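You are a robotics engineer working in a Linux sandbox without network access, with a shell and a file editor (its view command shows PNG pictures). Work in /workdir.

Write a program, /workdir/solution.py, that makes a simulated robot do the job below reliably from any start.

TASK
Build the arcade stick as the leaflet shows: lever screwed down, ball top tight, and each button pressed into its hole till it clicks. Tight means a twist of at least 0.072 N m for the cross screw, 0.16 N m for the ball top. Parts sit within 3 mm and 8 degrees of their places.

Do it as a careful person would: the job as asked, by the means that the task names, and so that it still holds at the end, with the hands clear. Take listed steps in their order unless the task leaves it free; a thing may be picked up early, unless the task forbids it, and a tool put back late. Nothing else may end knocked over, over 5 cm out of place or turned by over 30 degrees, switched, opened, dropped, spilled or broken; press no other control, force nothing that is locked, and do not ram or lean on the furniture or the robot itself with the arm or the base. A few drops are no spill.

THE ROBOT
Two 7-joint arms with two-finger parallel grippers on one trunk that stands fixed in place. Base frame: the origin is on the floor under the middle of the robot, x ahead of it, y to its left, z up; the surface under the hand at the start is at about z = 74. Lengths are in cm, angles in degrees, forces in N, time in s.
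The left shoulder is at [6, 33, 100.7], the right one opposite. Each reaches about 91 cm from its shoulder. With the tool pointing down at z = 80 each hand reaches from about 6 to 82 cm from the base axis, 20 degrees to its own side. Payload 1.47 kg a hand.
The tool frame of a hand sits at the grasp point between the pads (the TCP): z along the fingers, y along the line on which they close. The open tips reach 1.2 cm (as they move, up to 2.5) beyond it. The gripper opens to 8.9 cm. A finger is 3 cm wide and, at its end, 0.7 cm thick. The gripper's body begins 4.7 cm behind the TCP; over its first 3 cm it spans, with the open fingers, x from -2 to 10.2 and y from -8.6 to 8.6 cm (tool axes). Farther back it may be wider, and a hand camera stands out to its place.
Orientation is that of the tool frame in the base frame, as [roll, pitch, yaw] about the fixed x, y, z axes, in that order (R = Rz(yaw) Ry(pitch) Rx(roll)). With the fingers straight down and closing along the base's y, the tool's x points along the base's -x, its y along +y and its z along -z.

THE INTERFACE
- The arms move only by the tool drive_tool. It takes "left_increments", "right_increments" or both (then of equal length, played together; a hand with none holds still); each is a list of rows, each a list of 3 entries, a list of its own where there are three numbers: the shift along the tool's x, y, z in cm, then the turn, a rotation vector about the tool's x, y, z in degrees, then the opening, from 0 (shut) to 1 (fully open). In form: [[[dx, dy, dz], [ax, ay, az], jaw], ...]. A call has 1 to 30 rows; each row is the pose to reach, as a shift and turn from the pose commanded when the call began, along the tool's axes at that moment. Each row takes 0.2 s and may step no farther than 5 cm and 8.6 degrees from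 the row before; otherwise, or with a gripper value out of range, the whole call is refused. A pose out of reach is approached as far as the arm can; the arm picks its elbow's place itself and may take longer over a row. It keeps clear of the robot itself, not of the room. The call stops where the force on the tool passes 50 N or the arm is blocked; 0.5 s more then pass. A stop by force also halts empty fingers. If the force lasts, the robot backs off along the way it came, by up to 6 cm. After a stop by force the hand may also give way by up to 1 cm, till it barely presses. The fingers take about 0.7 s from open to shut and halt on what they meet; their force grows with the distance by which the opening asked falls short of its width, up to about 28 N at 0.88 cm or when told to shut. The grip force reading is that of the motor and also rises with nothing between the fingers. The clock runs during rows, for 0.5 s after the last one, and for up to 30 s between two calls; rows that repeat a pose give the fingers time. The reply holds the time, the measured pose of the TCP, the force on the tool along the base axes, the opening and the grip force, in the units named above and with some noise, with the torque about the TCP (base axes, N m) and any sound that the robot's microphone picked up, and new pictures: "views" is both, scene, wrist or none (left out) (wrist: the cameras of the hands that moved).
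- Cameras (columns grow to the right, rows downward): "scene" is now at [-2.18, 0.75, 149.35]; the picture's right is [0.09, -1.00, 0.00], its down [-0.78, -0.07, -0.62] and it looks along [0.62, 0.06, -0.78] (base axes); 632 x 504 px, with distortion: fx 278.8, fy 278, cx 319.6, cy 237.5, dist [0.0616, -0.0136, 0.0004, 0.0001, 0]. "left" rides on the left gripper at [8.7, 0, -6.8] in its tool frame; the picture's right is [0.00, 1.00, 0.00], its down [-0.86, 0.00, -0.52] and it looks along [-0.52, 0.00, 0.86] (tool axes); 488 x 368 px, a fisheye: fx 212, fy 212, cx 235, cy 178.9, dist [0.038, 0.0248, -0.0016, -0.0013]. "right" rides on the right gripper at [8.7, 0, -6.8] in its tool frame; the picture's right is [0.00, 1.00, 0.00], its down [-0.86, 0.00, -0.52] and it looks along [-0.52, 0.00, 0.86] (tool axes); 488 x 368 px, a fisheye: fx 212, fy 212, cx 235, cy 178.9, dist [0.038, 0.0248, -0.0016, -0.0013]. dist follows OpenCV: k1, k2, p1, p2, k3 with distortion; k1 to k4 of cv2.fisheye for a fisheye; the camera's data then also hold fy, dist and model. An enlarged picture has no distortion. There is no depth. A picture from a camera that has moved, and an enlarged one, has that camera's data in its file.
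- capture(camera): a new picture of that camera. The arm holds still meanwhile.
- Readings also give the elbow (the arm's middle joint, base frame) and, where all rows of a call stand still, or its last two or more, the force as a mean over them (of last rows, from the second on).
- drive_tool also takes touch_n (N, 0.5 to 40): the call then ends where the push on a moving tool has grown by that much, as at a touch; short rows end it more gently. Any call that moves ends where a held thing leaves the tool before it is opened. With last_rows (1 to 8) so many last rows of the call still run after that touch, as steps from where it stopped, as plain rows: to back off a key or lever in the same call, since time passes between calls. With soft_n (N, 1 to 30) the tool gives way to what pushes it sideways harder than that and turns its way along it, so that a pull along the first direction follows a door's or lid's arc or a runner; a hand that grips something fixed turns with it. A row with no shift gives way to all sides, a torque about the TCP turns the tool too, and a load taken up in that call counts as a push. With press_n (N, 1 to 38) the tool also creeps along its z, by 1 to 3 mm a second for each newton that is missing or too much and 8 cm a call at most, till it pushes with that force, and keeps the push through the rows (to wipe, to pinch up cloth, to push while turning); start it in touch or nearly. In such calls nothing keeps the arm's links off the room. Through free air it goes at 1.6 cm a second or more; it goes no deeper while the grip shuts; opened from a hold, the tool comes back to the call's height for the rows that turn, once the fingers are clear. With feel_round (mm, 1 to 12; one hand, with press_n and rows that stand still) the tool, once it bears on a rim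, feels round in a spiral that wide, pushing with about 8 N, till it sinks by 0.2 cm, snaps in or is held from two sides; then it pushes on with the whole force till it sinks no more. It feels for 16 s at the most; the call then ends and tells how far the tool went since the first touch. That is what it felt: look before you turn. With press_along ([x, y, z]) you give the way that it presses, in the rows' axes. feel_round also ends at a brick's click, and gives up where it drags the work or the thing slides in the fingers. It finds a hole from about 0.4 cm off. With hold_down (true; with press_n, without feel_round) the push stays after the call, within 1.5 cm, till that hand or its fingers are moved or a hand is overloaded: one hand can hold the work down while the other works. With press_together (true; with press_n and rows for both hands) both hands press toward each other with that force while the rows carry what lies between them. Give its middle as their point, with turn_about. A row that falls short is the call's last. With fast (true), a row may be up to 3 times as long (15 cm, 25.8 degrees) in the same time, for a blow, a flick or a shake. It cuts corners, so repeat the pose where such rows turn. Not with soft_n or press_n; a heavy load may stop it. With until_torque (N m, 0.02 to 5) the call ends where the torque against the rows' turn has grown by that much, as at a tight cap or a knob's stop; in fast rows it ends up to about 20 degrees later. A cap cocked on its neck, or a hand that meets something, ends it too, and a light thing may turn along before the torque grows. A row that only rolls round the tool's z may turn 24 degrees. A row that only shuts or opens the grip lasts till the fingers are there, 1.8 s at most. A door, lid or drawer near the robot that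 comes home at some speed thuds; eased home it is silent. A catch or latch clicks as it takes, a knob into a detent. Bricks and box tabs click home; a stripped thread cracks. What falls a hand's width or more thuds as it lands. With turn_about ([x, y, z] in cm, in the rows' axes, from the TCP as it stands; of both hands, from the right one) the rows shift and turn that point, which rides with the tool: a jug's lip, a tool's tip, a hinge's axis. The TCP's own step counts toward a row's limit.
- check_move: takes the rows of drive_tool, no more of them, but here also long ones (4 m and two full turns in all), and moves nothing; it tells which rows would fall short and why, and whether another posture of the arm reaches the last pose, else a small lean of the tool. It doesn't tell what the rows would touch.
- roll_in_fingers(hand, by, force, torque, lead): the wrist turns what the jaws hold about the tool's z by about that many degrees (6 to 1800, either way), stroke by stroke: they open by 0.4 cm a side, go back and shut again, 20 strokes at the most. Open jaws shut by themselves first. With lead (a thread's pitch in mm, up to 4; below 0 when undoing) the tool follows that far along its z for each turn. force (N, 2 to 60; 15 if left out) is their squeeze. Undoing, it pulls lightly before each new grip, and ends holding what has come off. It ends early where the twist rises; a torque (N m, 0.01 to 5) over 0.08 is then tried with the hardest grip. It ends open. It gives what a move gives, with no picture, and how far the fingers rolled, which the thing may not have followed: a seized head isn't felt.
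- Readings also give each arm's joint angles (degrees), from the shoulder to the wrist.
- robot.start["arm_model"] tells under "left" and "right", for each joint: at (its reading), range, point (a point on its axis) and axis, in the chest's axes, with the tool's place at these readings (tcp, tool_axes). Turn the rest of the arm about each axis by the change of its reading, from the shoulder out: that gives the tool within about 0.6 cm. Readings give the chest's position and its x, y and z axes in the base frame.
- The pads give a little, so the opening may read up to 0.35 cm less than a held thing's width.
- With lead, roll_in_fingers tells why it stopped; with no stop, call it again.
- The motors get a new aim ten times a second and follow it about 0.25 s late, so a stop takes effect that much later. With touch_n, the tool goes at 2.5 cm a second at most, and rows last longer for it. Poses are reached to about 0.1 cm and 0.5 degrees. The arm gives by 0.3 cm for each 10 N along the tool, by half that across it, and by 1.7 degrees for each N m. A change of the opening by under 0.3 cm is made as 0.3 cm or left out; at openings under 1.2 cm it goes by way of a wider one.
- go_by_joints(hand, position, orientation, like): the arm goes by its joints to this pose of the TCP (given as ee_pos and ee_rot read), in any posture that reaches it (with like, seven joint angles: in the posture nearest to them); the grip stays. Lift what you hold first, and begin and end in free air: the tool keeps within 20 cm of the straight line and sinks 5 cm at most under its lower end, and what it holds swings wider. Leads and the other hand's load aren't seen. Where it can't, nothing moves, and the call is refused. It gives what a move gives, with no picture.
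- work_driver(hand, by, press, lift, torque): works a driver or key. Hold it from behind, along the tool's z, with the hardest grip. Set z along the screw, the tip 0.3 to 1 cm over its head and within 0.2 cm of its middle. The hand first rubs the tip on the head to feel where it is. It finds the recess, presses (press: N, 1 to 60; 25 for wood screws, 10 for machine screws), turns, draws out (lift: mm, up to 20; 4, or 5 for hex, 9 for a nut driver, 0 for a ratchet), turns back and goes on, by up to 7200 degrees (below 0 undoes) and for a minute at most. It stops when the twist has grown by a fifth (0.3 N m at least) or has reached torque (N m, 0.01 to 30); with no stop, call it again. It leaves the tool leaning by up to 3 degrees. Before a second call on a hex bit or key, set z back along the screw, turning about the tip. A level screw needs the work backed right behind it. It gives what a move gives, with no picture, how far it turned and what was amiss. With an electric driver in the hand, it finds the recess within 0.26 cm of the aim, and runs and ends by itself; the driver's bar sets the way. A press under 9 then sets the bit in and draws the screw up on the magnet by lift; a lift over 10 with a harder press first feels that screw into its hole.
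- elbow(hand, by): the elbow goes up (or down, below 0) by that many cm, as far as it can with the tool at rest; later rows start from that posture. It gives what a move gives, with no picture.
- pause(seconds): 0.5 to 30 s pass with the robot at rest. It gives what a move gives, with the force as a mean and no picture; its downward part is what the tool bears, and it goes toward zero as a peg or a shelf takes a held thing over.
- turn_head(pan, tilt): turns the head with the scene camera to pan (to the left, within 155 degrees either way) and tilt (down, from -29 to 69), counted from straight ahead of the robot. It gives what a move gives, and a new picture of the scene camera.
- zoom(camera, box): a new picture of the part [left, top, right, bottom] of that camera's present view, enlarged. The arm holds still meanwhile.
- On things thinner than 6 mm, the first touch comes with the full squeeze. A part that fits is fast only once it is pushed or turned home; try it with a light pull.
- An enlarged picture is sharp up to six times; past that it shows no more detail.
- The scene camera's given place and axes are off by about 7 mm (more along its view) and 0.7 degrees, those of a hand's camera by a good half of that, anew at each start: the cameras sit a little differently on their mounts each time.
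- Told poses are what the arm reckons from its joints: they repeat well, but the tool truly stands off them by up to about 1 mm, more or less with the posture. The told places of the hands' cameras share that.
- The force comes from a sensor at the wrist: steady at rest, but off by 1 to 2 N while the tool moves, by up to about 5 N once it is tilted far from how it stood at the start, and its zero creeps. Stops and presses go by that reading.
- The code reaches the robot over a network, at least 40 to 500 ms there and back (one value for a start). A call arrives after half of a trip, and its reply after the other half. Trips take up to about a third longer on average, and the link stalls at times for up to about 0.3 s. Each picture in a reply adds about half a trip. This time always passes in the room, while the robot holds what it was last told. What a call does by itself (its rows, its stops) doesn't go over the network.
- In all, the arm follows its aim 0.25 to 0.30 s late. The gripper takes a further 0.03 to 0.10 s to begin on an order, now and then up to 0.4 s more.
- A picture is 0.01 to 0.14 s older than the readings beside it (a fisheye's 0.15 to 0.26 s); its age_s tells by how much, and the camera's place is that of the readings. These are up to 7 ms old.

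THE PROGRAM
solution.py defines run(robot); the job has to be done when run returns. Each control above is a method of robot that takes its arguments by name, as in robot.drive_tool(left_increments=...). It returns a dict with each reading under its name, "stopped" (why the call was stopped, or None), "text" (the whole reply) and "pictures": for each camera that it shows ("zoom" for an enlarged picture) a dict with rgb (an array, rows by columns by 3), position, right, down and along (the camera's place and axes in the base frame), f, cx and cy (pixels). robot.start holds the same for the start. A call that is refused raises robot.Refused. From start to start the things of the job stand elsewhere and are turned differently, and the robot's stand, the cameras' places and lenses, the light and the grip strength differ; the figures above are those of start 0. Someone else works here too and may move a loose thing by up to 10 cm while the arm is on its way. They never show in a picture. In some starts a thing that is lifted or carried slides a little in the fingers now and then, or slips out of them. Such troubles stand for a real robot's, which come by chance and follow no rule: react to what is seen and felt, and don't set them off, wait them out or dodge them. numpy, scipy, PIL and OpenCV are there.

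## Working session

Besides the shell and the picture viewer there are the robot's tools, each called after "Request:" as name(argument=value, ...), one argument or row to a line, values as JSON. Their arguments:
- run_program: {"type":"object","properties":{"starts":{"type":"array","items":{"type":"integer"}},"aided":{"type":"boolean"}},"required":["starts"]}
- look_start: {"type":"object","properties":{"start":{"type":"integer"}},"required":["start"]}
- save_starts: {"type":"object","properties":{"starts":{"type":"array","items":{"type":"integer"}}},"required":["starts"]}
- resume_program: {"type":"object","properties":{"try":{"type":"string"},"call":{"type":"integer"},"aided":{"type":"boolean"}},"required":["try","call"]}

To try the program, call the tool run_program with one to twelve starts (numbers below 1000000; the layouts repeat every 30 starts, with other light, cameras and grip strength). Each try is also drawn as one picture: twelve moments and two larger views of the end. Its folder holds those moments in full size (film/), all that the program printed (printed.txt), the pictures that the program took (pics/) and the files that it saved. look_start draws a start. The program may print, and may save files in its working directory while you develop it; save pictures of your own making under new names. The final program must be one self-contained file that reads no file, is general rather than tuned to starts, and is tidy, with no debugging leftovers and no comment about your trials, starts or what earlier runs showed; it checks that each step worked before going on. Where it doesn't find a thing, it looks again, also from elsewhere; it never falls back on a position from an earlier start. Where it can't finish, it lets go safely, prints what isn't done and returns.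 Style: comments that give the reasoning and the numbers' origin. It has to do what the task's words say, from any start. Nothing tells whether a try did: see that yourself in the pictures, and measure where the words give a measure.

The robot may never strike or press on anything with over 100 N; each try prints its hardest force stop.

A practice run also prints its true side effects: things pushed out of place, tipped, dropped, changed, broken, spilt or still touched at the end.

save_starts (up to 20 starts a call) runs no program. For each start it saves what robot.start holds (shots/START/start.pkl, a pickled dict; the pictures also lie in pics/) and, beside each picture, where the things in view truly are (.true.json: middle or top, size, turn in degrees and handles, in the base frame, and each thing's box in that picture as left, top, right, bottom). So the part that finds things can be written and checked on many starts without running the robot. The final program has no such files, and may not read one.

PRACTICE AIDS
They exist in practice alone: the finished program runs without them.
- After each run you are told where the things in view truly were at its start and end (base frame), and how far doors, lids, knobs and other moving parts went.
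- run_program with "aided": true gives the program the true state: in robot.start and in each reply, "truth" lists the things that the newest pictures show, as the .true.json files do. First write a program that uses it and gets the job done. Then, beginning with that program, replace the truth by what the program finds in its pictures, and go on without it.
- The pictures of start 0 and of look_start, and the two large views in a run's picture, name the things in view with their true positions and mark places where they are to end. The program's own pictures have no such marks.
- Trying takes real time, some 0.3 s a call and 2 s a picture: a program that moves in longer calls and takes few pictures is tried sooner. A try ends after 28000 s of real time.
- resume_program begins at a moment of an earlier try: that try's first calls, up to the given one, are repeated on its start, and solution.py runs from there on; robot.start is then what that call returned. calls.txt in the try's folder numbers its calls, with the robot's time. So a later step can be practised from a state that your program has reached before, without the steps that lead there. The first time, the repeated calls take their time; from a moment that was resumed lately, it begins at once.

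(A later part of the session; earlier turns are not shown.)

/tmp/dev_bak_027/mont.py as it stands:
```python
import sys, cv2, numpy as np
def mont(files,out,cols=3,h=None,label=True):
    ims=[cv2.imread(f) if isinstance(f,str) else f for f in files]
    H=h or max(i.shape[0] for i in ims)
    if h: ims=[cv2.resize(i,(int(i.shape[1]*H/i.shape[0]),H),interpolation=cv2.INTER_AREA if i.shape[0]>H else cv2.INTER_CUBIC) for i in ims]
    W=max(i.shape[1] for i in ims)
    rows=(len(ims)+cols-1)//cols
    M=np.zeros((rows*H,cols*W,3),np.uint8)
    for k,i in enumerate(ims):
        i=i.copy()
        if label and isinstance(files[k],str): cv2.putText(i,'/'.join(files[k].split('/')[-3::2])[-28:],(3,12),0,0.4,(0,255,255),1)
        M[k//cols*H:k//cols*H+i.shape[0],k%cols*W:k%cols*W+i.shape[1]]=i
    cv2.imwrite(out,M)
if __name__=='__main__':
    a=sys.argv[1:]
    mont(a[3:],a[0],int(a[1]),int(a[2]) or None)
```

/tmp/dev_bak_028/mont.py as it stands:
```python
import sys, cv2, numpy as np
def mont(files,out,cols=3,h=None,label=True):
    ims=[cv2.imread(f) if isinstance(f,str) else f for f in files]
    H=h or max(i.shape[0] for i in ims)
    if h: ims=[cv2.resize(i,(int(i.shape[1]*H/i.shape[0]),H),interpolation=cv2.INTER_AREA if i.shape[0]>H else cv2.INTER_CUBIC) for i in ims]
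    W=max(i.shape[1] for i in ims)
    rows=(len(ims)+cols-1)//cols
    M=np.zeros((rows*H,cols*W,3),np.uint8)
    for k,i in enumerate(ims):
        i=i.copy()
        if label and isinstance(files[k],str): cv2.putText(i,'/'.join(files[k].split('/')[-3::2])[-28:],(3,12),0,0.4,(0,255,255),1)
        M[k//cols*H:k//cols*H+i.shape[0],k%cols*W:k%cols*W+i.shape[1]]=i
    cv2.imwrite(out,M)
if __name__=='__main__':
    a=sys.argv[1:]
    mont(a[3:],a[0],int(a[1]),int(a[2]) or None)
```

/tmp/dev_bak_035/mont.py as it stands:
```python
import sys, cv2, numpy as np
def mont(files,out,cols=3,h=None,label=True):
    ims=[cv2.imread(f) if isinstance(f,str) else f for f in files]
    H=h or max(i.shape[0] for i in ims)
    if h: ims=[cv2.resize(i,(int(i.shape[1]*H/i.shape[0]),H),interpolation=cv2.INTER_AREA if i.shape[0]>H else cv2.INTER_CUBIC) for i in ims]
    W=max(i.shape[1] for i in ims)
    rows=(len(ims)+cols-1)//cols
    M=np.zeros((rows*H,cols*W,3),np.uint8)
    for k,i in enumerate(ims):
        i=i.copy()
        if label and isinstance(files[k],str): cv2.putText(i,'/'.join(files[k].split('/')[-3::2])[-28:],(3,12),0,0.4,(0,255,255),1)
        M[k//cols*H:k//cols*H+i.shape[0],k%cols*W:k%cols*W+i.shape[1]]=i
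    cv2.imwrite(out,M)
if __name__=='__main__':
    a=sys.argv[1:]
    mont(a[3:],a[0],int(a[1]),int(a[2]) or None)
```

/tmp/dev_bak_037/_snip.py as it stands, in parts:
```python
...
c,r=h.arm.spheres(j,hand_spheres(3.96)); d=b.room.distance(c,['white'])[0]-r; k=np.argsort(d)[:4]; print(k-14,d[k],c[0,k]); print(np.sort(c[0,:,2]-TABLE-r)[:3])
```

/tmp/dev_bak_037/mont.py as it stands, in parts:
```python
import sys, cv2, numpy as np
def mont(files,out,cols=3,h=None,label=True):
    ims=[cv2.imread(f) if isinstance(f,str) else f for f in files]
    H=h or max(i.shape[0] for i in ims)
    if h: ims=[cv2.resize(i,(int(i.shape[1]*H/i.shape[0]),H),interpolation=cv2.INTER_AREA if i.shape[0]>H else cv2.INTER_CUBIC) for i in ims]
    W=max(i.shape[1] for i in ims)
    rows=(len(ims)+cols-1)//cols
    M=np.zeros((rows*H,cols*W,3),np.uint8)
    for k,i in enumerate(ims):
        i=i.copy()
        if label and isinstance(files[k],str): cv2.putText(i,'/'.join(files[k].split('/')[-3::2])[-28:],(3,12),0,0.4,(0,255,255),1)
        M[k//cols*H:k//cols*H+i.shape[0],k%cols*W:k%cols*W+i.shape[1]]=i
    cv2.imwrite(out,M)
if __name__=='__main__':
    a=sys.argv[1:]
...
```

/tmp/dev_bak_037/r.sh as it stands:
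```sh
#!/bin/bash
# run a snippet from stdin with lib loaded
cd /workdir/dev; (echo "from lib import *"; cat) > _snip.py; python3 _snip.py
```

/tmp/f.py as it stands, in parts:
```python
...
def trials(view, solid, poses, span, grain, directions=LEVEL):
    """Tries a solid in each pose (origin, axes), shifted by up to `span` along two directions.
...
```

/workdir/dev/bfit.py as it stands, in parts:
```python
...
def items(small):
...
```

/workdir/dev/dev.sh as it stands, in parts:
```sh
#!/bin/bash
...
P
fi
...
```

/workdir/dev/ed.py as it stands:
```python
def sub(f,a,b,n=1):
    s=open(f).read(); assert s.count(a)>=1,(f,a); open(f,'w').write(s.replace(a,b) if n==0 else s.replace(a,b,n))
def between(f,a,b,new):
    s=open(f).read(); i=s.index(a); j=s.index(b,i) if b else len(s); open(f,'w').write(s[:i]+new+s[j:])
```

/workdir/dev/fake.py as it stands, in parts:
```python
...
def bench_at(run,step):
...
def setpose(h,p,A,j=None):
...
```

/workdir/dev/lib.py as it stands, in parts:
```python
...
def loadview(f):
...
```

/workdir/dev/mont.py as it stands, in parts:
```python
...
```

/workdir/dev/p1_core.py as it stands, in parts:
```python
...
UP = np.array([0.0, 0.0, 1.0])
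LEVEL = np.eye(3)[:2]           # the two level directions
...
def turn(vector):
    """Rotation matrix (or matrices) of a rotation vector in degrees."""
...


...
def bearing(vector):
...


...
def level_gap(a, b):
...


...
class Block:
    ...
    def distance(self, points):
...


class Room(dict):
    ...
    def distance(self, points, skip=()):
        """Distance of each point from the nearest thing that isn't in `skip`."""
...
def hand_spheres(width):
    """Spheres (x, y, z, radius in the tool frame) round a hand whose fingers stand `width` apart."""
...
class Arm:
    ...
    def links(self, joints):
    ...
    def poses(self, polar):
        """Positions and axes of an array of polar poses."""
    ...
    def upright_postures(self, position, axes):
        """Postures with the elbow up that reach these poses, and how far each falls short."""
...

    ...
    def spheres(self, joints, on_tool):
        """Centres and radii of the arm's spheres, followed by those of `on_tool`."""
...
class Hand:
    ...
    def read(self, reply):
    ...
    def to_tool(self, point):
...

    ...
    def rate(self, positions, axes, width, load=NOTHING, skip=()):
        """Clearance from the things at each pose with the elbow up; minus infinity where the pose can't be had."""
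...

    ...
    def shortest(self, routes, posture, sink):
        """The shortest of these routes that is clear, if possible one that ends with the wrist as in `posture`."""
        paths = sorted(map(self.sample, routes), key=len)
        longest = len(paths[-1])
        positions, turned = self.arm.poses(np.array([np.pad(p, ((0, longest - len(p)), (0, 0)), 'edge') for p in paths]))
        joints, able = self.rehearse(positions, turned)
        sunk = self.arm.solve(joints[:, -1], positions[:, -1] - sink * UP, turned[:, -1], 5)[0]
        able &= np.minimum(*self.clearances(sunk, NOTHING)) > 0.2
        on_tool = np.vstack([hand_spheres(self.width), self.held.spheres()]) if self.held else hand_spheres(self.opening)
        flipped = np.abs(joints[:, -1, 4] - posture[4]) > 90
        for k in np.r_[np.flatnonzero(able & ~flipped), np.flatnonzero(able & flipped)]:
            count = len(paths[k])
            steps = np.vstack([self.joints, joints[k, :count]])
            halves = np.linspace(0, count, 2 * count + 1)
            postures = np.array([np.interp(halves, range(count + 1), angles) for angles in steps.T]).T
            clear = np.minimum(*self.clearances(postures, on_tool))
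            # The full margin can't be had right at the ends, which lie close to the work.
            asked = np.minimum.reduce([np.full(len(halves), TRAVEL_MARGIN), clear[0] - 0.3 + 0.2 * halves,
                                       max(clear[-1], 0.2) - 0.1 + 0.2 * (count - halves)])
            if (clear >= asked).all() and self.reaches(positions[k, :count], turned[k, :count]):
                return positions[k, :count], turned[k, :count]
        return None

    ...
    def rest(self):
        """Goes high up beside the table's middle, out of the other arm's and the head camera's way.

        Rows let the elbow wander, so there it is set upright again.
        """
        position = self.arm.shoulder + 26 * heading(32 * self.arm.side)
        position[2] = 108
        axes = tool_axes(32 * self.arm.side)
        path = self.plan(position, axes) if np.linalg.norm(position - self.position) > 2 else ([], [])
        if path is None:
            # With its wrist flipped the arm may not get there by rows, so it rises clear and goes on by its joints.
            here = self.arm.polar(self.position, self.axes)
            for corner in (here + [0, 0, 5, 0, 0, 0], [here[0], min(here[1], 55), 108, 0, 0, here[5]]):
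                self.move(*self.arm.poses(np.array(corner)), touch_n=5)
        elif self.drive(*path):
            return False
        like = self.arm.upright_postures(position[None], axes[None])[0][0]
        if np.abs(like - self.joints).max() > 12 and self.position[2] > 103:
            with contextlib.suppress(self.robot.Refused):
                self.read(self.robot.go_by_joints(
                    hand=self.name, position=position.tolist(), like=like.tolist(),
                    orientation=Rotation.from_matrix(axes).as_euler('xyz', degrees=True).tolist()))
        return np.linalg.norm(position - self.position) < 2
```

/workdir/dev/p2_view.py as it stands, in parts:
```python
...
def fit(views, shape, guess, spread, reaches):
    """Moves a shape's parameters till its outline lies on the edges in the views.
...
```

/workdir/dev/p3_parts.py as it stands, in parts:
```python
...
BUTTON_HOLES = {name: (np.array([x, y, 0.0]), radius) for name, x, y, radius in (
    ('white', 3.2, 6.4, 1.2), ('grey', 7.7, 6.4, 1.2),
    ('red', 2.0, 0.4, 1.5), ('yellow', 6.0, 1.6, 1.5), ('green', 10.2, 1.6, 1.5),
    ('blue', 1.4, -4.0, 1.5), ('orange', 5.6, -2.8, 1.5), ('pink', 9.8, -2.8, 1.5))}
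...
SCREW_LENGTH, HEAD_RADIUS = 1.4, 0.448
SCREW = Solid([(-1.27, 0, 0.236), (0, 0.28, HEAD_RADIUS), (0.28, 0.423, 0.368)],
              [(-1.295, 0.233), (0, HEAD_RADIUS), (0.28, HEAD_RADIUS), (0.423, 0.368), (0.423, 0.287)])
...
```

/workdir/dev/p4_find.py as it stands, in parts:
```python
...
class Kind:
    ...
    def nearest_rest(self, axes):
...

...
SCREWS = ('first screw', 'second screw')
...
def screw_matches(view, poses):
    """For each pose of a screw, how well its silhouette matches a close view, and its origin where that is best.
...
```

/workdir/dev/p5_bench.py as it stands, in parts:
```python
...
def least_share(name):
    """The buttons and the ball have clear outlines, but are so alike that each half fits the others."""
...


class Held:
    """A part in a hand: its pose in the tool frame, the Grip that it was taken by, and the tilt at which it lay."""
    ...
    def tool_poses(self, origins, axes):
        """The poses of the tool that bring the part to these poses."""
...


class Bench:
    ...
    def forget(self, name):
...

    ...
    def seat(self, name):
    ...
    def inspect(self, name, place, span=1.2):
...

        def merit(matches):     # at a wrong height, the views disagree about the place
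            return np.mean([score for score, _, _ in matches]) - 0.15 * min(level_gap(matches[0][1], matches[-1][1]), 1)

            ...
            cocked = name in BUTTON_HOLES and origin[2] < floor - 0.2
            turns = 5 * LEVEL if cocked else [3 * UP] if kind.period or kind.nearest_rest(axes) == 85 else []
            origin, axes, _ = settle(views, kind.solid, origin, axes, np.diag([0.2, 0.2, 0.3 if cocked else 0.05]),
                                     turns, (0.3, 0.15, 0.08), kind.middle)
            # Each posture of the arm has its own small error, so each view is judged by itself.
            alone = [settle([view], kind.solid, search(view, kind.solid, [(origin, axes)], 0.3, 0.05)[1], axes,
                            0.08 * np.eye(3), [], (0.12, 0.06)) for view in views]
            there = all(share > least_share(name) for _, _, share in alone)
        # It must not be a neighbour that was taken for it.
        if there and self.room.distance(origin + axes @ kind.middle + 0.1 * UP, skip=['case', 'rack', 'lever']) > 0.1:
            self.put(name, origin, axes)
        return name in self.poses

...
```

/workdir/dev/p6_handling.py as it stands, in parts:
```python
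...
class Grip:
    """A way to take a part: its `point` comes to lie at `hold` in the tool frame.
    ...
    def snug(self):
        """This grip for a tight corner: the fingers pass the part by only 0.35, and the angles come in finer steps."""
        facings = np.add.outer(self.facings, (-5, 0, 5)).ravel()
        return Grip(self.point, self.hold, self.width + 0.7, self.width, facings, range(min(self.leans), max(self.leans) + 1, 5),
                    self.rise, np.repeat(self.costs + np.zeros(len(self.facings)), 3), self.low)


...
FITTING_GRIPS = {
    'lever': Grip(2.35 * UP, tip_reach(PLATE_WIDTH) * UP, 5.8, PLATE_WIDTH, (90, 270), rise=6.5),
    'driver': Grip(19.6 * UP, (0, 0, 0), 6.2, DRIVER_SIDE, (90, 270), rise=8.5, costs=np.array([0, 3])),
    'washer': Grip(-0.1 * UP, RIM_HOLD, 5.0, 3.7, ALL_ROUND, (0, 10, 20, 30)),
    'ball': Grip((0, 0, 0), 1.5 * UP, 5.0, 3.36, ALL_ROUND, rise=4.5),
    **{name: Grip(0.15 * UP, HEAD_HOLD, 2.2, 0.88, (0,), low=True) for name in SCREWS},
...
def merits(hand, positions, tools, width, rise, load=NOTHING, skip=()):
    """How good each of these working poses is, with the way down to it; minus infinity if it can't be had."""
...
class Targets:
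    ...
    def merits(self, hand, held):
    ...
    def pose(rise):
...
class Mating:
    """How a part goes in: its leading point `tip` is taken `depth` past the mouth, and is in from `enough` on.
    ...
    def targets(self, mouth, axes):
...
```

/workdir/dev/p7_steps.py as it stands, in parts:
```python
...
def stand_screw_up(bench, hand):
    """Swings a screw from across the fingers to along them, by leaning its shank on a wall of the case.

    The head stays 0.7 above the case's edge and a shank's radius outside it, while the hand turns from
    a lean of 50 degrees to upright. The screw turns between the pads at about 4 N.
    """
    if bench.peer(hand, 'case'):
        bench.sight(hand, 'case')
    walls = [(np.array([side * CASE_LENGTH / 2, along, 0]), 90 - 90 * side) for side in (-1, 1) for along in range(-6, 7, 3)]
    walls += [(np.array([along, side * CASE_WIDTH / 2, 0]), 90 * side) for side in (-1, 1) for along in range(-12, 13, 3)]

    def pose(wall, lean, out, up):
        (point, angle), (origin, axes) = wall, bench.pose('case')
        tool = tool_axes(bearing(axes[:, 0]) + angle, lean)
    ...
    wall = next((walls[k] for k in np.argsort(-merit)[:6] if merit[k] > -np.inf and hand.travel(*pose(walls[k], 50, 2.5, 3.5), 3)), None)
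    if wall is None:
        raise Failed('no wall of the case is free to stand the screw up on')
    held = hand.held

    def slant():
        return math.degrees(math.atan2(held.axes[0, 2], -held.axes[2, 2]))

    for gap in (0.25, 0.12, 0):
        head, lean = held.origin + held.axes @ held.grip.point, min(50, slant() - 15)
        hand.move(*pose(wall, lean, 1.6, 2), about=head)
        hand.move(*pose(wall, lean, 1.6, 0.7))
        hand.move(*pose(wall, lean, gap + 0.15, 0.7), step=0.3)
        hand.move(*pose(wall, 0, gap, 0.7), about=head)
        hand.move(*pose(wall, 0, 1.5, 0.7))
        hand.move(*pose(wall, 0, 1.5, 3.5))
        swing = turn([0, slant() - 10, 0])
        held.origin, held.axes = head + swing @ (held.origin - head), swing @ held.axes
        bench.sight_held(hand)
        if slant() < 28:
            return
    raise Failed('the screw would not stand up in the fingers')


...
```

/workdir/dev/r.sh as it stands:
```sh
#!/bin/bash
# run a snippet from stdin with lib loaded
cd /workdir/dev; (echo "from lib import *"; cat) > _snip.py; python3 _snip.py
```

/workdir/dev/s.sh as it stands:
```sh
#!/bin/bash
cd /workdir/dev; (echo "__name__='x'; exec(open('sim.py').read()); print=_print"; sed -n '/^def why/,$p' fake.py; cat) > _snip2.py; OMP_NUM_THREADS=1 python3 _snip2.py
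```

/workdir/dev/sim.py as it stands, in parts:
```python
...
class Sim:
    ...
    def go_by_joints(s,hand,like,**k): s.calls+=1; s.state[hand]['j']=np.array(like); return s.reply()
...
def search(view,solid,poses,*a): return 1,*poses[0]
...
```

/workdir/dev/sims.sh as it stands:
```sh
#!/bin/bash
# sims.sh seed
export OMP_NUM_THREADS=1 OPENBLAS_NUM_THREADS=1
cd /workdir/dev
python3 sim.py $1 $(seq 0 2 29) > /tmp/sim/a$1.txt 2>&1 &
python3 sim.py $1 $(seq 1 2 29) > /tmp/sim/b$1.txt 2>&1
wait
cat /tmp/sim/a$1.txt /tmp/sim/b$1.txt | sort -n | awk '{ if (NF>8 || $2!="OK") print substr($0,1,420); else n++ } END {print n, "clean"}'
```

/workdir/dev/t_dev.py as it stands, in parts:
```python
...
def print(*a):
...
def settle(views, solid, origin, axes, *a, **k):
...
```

```bash
cd /workdir/dev && R=../runs/040_start208; python3 mont.py /tmp/a.png 3 400 $R/m026_* $R/m033_* $R/m040_* ../runs/040_start206/m00[23]_* ../runs/040_start206/m076* && echo fine
```

```text
fine
```

View /tmp/a.png

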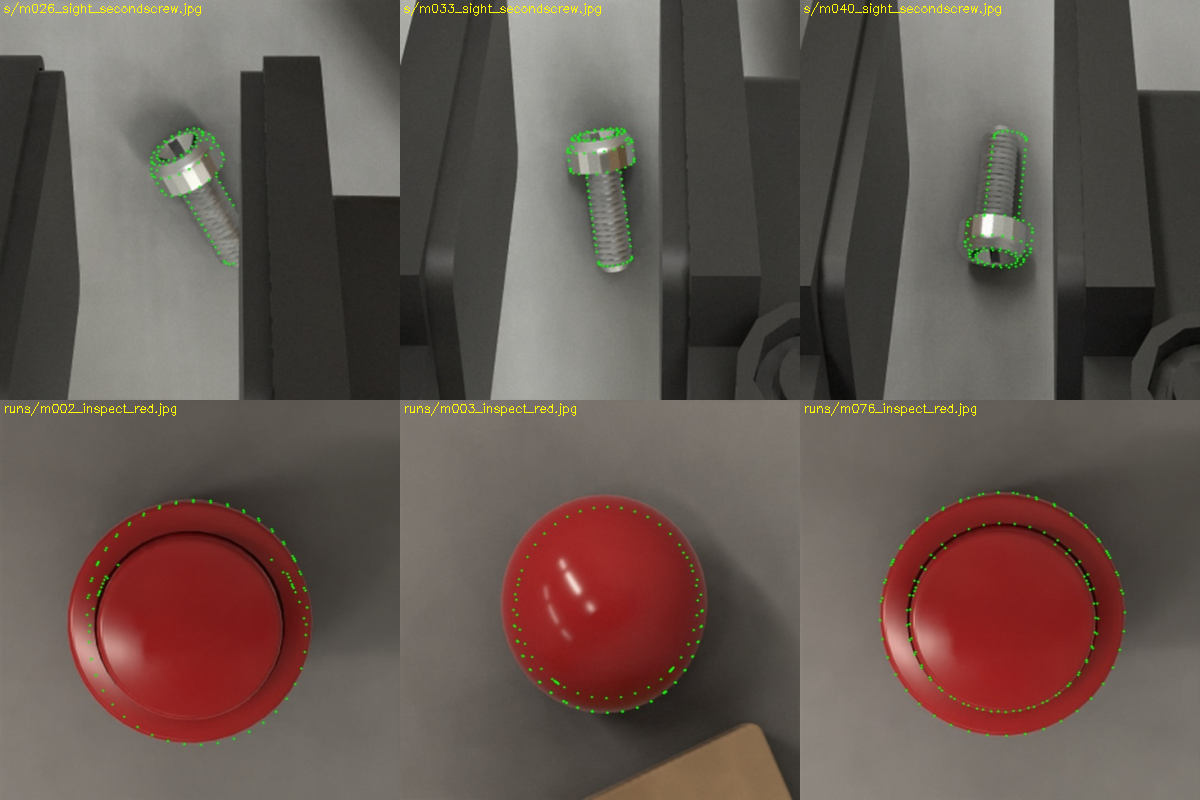

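```bash
cd /workdir/dev && ./r.sh <<'E'
from fake import *
b=bench_at('040_start208',4)
v,o,A,o0,T=loadview(glob.glob('/workdir/runs/040_start208/v033*')[0]); p,R,w=v.tool; h=b.left
print(p,bearing(R[:,0]),R[:,2],w)
for z in (80.7,78.9,76.6):
    q=np.array([71.55,26,z]); j=h.arm.upright_postures(q[None],R[None])[0]
    sp=hand_spheres(w); c,r=h.arm.spheres(j,sp)
    res=sorted((round(float(min((bl.distance(c[0])-r).min() for bl in bs)),2),n,int(np.min([bl.distance(c[0])-r for bl in bs],0).argmin())-14) for n,bs in b.room.items())[:3]
    print(z,res,[sp[k] for _,_,k in res if k>=0], j.round())
print({k:(v['centre'],v.get('yaw'),v.get('size')) for k,v in T.items() if k in('screw holder','tool block','dust washer')}, b.poses['rack'][0], b.poses['block'][0])
print('---- 204')
b=bench_at('040_start204',3); h=b.left
v,o,A,o0,T=loadview(glob.glob('/workdir/runs/040_start204/v019*')[0]); p,R,w=v.tool
setpose(h,p,R); h.width=w; b.forget('first screw'); h.held=Held('first screw',FITTING_GRIPS['first screw'],h.to_tool(o),R.T@A,80)
m=Mating(-SCREW_LENGTH,.75,.5,up=1.6,back=.8); t=m.targets(*b.seat('first screw'))
print(t.merits(h,h.held).round(1)); P,TT=h.held.tool_poses(t.origins,t.axes)
print(h.rate(P+.45*UP,TT,2.2).round(2)); print(h.rate(P+t.rise*UP,TT,2.2,h.held.spheres()).round(2))
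E
grep -n "def trials" -A32 p2_view.py
```

```text
[71.55 25.88 80.77] -106.79999999999998 [-0.204 -0.675 -0.71 ] 1.52
80.7 [(1.32, 'driver', 41), (2.02, 'block', 39), (3.02, 'second screw', 10)] [array([ 0.  ,  3.66, -4.67,  1.5 ]), array([0.  , 1.46, 1.03, 0.6 ]), array([-1.15, -1.11,  2.16,  0.37])] [[ -11.   70.    9.   41.   32.   90. -119.]]
78.9 [(0.69, 'block', 41), (1.25, 'second screw', 10), (1.32, 'driver', 41)] [array([ 0.  ,  3.66, -4.67,  1.5 ]), array([-1.15, -1.11,  2.16,  0.37]), array([ 0.  ,  3.66, -4.67,  1.5 ])] [[ -11.   72.    9.   40.   31.   89. -120.]]
76.6 [(0.07, 'second screw', 10), (0.33, 'block', 41), (1.32, 'driver', 41)] [array([-1.15, -1.11,  2.16,  0.37]), array([ 0.  ,  3.66, -4.67,  1.5 ]), array([ 0.  ,  3.66, -4.67,  1.5 ])] [[ -11.   75.   10.   39.   31.   87. -121.]]
{'dust washer': ([80.0, 20.9, 76.9], -90.0, [3.8, 3.8, 0.2]), 'tool block': ([63.9, 27.4, 77.5], -88.0, [10.5, 7.0, 7.0]), 'screw holder': ([80.0, 19.5, 75.6], -90.0, [16.0, 5.0, 3.3])} [80.078 19.471 74.   ] [63.767 27.37  74.   ]
---- 204
[-inf -inf -inf -inf -inf -inf -inf -inf -inf -inf -inf -inf -inf -inf -inf -inf -inf -inf -inf -inf -inf -inf -inf -inf]
[-0.08 -0.    0.09  0.05  -inf  0.1   0.1   0.1  -0.09  0.04  0.07 -0.05 -0.15 -0.15 -0.15 -0.47 -1.04 -0.34 -0.15 -0.58 -0.91 -0.29 -0.08 -0.08]
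[ 1.13  1.22  1.45  1.77  -inf  2.35  2.35  2.35  2.09  1.71  1.37  1.13  1.03  0.51  0.09  0.02 -0.34  0.17  0.74  0.09 -0.31  0.14  0.25  0.67]
284:def trials(view, solid, poses, span, grain, directions=LEVEL):
285-    """Tries a solid in each pose (origin, axes), shifted by up to `span` along two directions.
286-
287-    Yields (score, origin, axes) for each pose's best shift. `grain` is the shifts' step in cm.
288-    """
289-    scale = view.scale(poses[0][0])
290-    maps = np.pad(edge_maps(view.rgb, max(1.0, 0.8 * grain * scale)), ((0, 0), (1, 1), (1, 1)))
291-    steps = np.arange(-round(span / grain), round(span / grain) + 1) * grain
292-    shifts = np.stack(np.meshgrid(steps, steps), -1).reshape(-1, 2)
293-    for origin, axes in poses:
294-        outline, seen, _ = solid.outline(origin, axes, view, details=True)
295-        if seen.sum() < 12:
296-            yield 0.0, origin, axes
297-            continue
298-        pixels, normals = edge_normals(view, outline[seen])
299-        way = np.round(np.arctan2(normals[:, 1], normals[:, 0]) * EDGE_WAYS / np.pi).astype(int) % EDGE_WAYS
300-        moves = np.array([(view.project(outline[seen, 0] + 0.1 * d) - pixels) / 0.1 for d in directions])
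301-        spots = (pixels + np.tensordot(shifts, moves, 1) + 1.5).astype(np.int32)
302-        scores = maps[way, spots[..., 1].clip(0, maps.shape[1] - 1), spots[..., 0].clip(0, maps.shape[2] - 1)].mean(1)
303-        yield float(scores.max()), origin + shifts[scores.argmax()] @ directions, axes
304-
305-
306-def search(*arguments):
307-    """The best of the trials."""
308-    return max(trials(*arguments), key=lambda item: item[0])
309-
310-
311-def settle(views, solid, origin, axes, shifts, turns, reaches, pivot=np.zeros(3)):
312-    """Fits a solid's pose. It may move by about each of `shifts`, and turn round its point `pivot` by each of `turns`.
313-
314-    Returns the origin, the axes and the share of the outline that was found.
315-    """
316-    shifts, turns = np.reshape(shifts, (-1, 3)), np.reshape(turns, (-1, 3))
```

```bash
cd /workdir/dev && grep -h -E 'held (first|second) screw' ../runs/040_*/log.txt | cut -d' ' -f7- | cut -c1-120 | awk 'NR%2==1' | head -32; R=../runs/040_start204; python3 mont.py /tmp/a.png 3 400 $R/m016_* $R/m018_* $R/m019_* && echo fine
```

```text
#17 q 0.83 hold [-1.07  0.1   2.01] z [-0.01  0.01 -1.  ] err [-0.06  0.18  0.06] tilt 1.2/1
#23 q 0.70 hold [-0.99  0.06  2.05] z [ 0.01  0.   -1.  ] err [ 0.05  0.17 -0.01] tilt 0.4/1
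#23 q 0.74 hold [-1.14  0.03  2.03] z [-0.02  0.   -1.  ] err [-0.06  0.08  0.09] tilt 1.2/1
#32 q 0.72 hold [-1.05  0.04  2.05] z [-0.02  0.   -1.  ] err [-0.11  0.06  0.01] tilt 1.2/1
#14 q 0.80 hold [-1.12 -0.01  2.08] z [-0.02  0.   -1.  ] err [ 0.01 -0.08  0.03] tilt 1.1/1
#23 q 0.72 hold [-1.12 -0.04  2.01] z [-0.02  0.   -1.  ] err [-0.05  0.08  0.06] tilt 1.3/1
#28 q 0.78 hold [-1.04  0.05  2.06] z [-0.02  0.   -1.  ] err [ 0.09 -0.    0.02] tilt 1.3/1
#34 q 0.51 hold [-1.13  0.02  2.22] z [-0.13 -0.01 -0.99] err [-0.01 -0.19 -0.12] tilt 7.5/16
#23 q 0.72 hold [-1.11  0.04  2.05] z [ 0.06  0.   -1.  ] err [ 0.   -0.04  0.  ] tilt 3.3/4
#32 q 0.83 hold [-1.07  0.01  2.03] z [ 0.04 -0.   -1.  ] err [ 0.04 -0.01  0.05] tilt 2.0/3
#18 q 0.76 hold [-1.08  0.04  2.11] z [-0.02  0.01 -1.  ] err [ 0.04 -0.07  0.05] tilt 1.4/1
#24 q 0.67 hold [-1.05  0.05  2.03] z [-0.03  0.01 -1.  ] err [ 0.06 -0.06  0.11] tilt 1.5/1
#25 q 0.80 hold [-1.23  0.04  2.18] z [ 0.02 -0.   -1.  ] err [-0.03  0.25 -0.04] tilt 1.1/0
#28 q 0.79 hold [-1.11 -0.02  2.07] z [ 0. -0. -1.] err [-0.07  0.08  0.02] tilt 1.0/1
#32 q 0.80 hold [-1.06 -0.01  2.01] z [ 0.  0. -1.] err [-0.01  0.04  0.12] tilt 0.2/1
#38 q 0.71 hold [-1.09  0.06  2.09] z [-0.01  0.02 -1.  ] err [-0.03 -0.05  0.07] tilt 1.2/1
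#27 q 0.71 hold [-1.17  0.02  2.1 ] z [-0.08 -0.   -1.  ] err [-0.   -0.08  0.08] tilt 1.6/2
#36 q 0.78 hold [-1.02  0.01  2.1 ] z [-0.01 -0.02 -1.  ] err [-0.05  0.03  0.02] tilt 1.7/1
#40 q 0.80 hold [-0.98  0.01  2.07] z [-0.01 -0.02 -1.  ] err [0.01 0.05 0.11] tilt 0.0/1
#18 q 0.45 hold [-1.18  0.01  2.23] z [-0.17  0.01 -0.99] err [-0.06 -0.24 -0.21] tilt 9.9/24
#38 q 0.75 hold [-1.08  0.01  2.02] z [-0.01 -0.   -1.  ] err [0.   0.11 0.06] tilt 0.4/1
#44 q 0.78 hold [-1.02  0.07  2.14] z [-0.2   0.01 -0.98] err [ 0.08 -0.02 -0.01] tilt 11.5/11
#37 q 0.76 hold [-1.11  0.08  1.94] z [-0.16 -0.   -0.99] err [0.08 0.15 0.12] tilt 9.1/9
#46 q 0.71 hold [-1.21  0.06  1.96] z [-0.19  0.01 -0.98] err [0.05 0.11 0.03] tilt 10.9/11
#49 q 0.69 hold [-1.12  0.07  1.99] z [-0.19 -0.01 -0.98] err [ 0.05 -0.04 -0.01] tilt 0.2/0
#29 q 0.74 hold [-1.08 -0.03  2.01] z [-0.07 -0.   -1.  ] err [-0.01  0.13  0.05] tilt 0.4/1
#38 q 0.74 hold [-1.14 -0.04  2.04] z [-0.01 -0.   -1.  ] err [-0.08 -0.01  0.13] tilt 0.7/1
#19 q 0.74 hold [-1.03 -0.04  2.06] z [-0.02  0.01 -1.  ] err [-0.02  0.13  0.17] tilt 0.9/2
#23 q 0.80 hold [-1.05 -0.02  2.08] z [-0.01  0.01 -1.  ] err [0.03 0.14 0.14] tilt 0.4/1
#46 q 0.78 hold [-1.05  0.    2.12] z [-0.01 -0.01 -1.  ] err [-0.08  0.16  0.11] tilt 1.1/1
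fine
```

View /tmp/a.png

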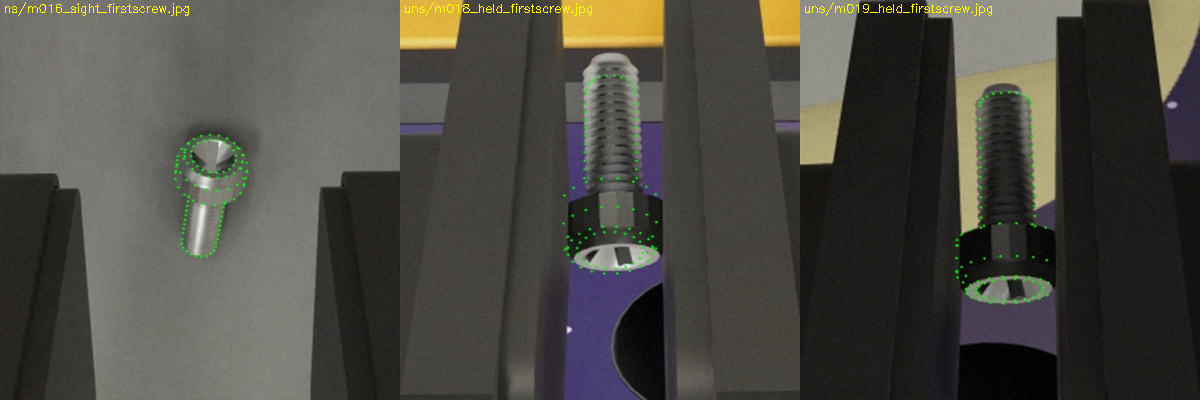

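```bash
cd /workdir/dev && python3 - <<'E'
from ed import *
sub('p7_steps.py','''    The head stays 0.7 above the case's edge and a shank's radius outside it, while the hand turns from
    a lean of 50 degrees to upright. The screw turns between the pads at about 4 N.
''','''    The head stays 0.7 above the case's edge and a little over a shank's radius outside it, while the hand
    turns from a lean of 50 degrees to upright. The screw turns between the pads at about 4 N. It is left
    some 6 degrees short, since past upright a corner of the pads would meet the plate before its tip is in.
''')
sub('p7_steps.py',"for gap in (0.25, 0.12, 0):","for gap in (0.42, 0.22, 0.05):")
sub('p7_steps.py',"swing = turn([0, slant() - 10, 0])","swing = turn([0, slant() - 6, 0])")
sub('p6_handling.py','''        """This grip for a tight corner: the fingers pass the part by only 0.35, and the angles come in finer steps."""
        facings = np.add.outer(self.facings, (-5, 0, 5)).ravel()
        return Grip(self.point, self.hold, self.width + 0.7, self.width, facings, range(min(self.leans), max(self.leans) + 1, 5),
''','''        """This grip for a tight corner: the angles come in finer steps, and the fingers pass the part by only 0.35."""
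        facings = np.add.outer(self.facings, (-5, 0, 5)).ravel()
        opening = self.opening if self.low else self.width + 0.7        # a screw that lies askew needs it all
        return Grip(self.point, self.hold, opening, self.width, facings, range(min(self.leans), max(self.leans) + 1, 5),
''')
between('p5_bench.py','''        def merit(matches):     # at a wrong height''','''        # It must not be a neighbour''','''        def best(options):      # at a wrong height, the views disagree about the place
            option = max(options, key=lambda matches: np.mean([score for score, _, _ in matches])
                         - 0.15 * min(level_gap(matches[0][1], matches[-1][1]), 1))
            return max(option, key=lambda match: match[0])

        def fitted(origin, axes):
            cocked = name in BUTTON_HOLES and origin[2] < floor - 0.2
            turns = 5 * LEVEL if cocked else [3 * UP] if kind.period or kind.nearest_rest(axes) == 85 else []
            origin, axes, _ = settle(views, kind.solid, origin, axes, np.diag([0.2, 0.2, 0.3 if cocked else 0.05]),
                                     turns, (0.3, 0.15, 0.08), kind.middle)
            # Each posture of the arm has its own small error, so each view is judged by itself.
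            shares = [settle([view], kind.solid, search(view, kind.solid, [(origin, axes)], 0.3, 0.05)[1], axes,
                             0.08 * np.eye(3), [], (0.12, 0.06))[2] for view in views]
            return min(shares), origin, axes

        if name in SCREWS:
            score, origin, axes = best(zip(*(screw_matches(view, poses) for view in views)))
            origin, axes, _ = settle(views, SCREW, origin, axes, np.diag([0.08, 0.08, 0.04]), [3 * UP], (0.1, 0.06, 0.03))
            there = score > 0.76        # a screw matches by 0.9, the edges of other things by 0.7 at most
        else:
            # A rough match can't tell one end of a button from the other, so each way of lying is fitted.
            ways = [[pose for pose in poses if kind.nearest_rest(pose[1]) == tilt] for tilt in kind.rests]
            share, origin, axes = max((fitted(*best(zip(*(trials(view, kind.solid, way, span, 0.08) for view in views)))[1:])
                                       for way in ways if way), key=lambda fit: fit[0])
            there = share > least_share(name)
''')
E
grep -h -B3 -A3 REFUSED ../runs/040_start197/log.txt ../runs/040_start203/log.txt | cut -c1-620
```

```text
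[131 209s]  flipped left [-40.4  48.6  63.3  90.3 124.3 -68.6 -97.6] [ 7. 50. 87.  6. -8. 40.]
[133 210s]  inspect first screw [55.76 39.28 74.35] True #5 q 0.66 err [0.08 0.02 0.08] tilt 80.0/80
[133 210s]  inspect second screw [94.03 25.59 74.35] False #7 q 0.66 err [0.08 0.02 0.08] tilt 80.0/80
[135 215s] REFUSED go_by_joints it found no way there; nothing moved {'hand': 'left', 'position': [28.039250500067077, 46.76790087006333, 108.0], 'like': [-32.00012802941701, -42.721752660580336, 0.008701583008302616, 134.1423491532665, 0.003698697575420565, 88.5771622733083, 0.009329956619088153], 'orientation': [180.0, 0.0, 31.999999999999993]} [array([-120.2,   40.3,  127.8,  115.8,  149. ,  -91.4, -133.4]), array([-33. , -42.8,   0.7, 134.3,   0.4,  88.4,  -0.6])]
[135 215s] REFUSED go_by_joints it found no way there; nothing moved {'hand': 'left', 'position': [28.039250500067077, 46.76790087006333, 108.0], 'like': [-32.00012802941701, -42.721752660580336, 0.008701583008302616, 134.1423491532665, 0.003698697575420565, 88.5771622733083, 0.009329956619088153], 'orientation': [180.0, 0.0, 31.999999999999993]} [array([-120.2,   40.3,  127.8,  115.8,  149. ,  -91.4, -133.4]), array([-33. , -42.8,   0.7, 134.3,   0.4,  88.4,  -0.6])]
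[144 235s]  inspect second screw [79.86 23.88 74.35] True #9 q 0.57 err [-0.    0.04  0.11] tilt 80.0/80
[144 235s]  survey []
[144 235s] STEP bring_case_within_reach (real 288)
--
[0 0s] STEP survey (real 0)
[98 145s] REFUSED go_by_joints it found no way there; nothing moved {'hand': 'right', 'position': [28.039250500067077, -46.77790087006333, 108.0], 'like': [-31.99709571219406, -42.75168931271982, -0.002699745300758159, 134.18625015045063, -0.009503427722093212, 88.56416217220948, 0.001925789896006234], 'orientation': [180.0, 0.0, -31.999999999999993]} [array([-33.1, -42.8,   0.8, 134.3,   0.3,  88.5,  -0.7]), array([-149.4,   58. ,  146.3,  131.2,  -28.5,  100.6,   37.2])]
[102 150s]  sight l driver #1 q 0.59 err [-0.11 -0.02  0.04] tilt 0.0/0 tip [-0.11 -0.02  0.04] yaw 0.3
[112 181s]  inspect red [72.57 -8.04 74.  ] True #2 q 0.92 err [0.   0.03 0.03] tilt 0.0/0
[123 203s]  inspect ball [71.78 37.2  75.66] True #3 q 0.94 err [-0.03  0.01 -0.03] tilt 0.0/0
```

```bash
cd /workdir/dev && grep -h flipped ../runs/0[34]*/log.txt | wc -l; grep -h -c flipped ../runs/040*/log.txt | tr '\n' ' '; grep -h "REFUSED go_by" ../runs/0[234]*/log.txt | wc -l; sed -n '133,150p' ../runs/040_start197/calls.txt | tr '\n' ';'; ./s.sh <<'E'
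r=Sim(); arm=r.state['left']['arm']; print(arm.low,arm.high)
def swing(a,b):
    J=np.linspace(a,b,40); R,t=arm.links(J); P=R[:,6]@arm.tcp+t[:,6]; return round(np.linalg.norm(P-P[0],axis=1).max(),1), round(P[:,2].min()-P[0,2],1)
like=np.array([-32,-42.7,0,134.1,0,88.6,0])
print(swing(np.array([-120.2,40.3,127.8,115.8,149.,-91.4,-133.4]),like), swing(np.array([-149.4,58.,146.3,131.2,-28.5,100.6,37.2]),like), swing(np.array([-32,-42.7,0,134.1,180,-88.6,-180]),like),swing(np.array([-32,-42.7,0,134.1,170,-88.6,170]),like))
E
```

```text
14
0 0 0 2 1 0 0 0 0 0 0 2 3
133 210.1 s zoom;134 211.6 s check_move;135 215.2 s drive_tool;136 222.7 s go_by_joints;137 222.8 s check_move;138 228.4 s drive_tool;139 229.7 s pause;140 229.8 s zoom;141 230.2 s check_move;142 234.0 s drive_tool;143 235.2 s pause;144 235.3 s zoom;145 238.4 s check_move;146 241.3 s drive_tool;147 242.4 s pause;148 242.5 s zoom;149 243.6 s drive_tool;150 245.8 s drive_tool;[-175. -116. -175.   -3. -175.  -95. -175.] [175. 118. 175. 181. 175. 178. 175.]
(np.float64(34.9), np.float64(-7.9)) (np.float64(19.5), np.float64(-19.2)) (np.float64(41.5), np.float64(-0.6)) (np.float64(41.3), np.float64(-0.4))
```

```bash
cd /workdir/dev && python3 - <<'E'
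from ed import *
between('p1_core.py',"        if np.abs(like - self.joints).max() > 12 and self.position[2] > 103:","        return np.linalg.norm(position - self.position) < 2",'''        for _ in range(3):      # the robot's own search for a way does not always succeed at once
            if np.abs(like - self.joints).max() > 12 and self.position[2] > 103:
                with contextlib.suppress(self.robot.Refused):
                    self.read(self.robot.go_by_joints(
                        hand=self.name, position=position.tolist(), like=like.tolist(),
                        orientation=Rotation.from_matrix(axes).as_euler('xyz', degrees=True).tolist()))
''')
sub('p1_core.py',"flipped = np.abs(joints[:, -1, 4] - posture[4]) > 90","flipped = (np.abs(joints[:, -1] - posture) > 90).any(1)")
sub('p1_core.py',"if possible one that ends with the wrist as in `posture`.","if possible one that flips no joint over from `posture`.")
E
./dev.sh; rm -f /tmp/sim/*; ./sims.sh 0
```

```text
built
28_0 OK 595 23s slips 0 shoves 0 [186] noway second screw left 15 [  -7.   65.   77.  -10.   11. -137.] | [186] noway second screw left 15 [  -7.   65.   77.  -10.   11. -137.] | [186] noway second screw left 15 [  -7.   65.   77.  -10.   11. -137.] | [186] noway second screw left 15 [  -7.   65.   77.  -10.   11. -137.]
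29 clean
```

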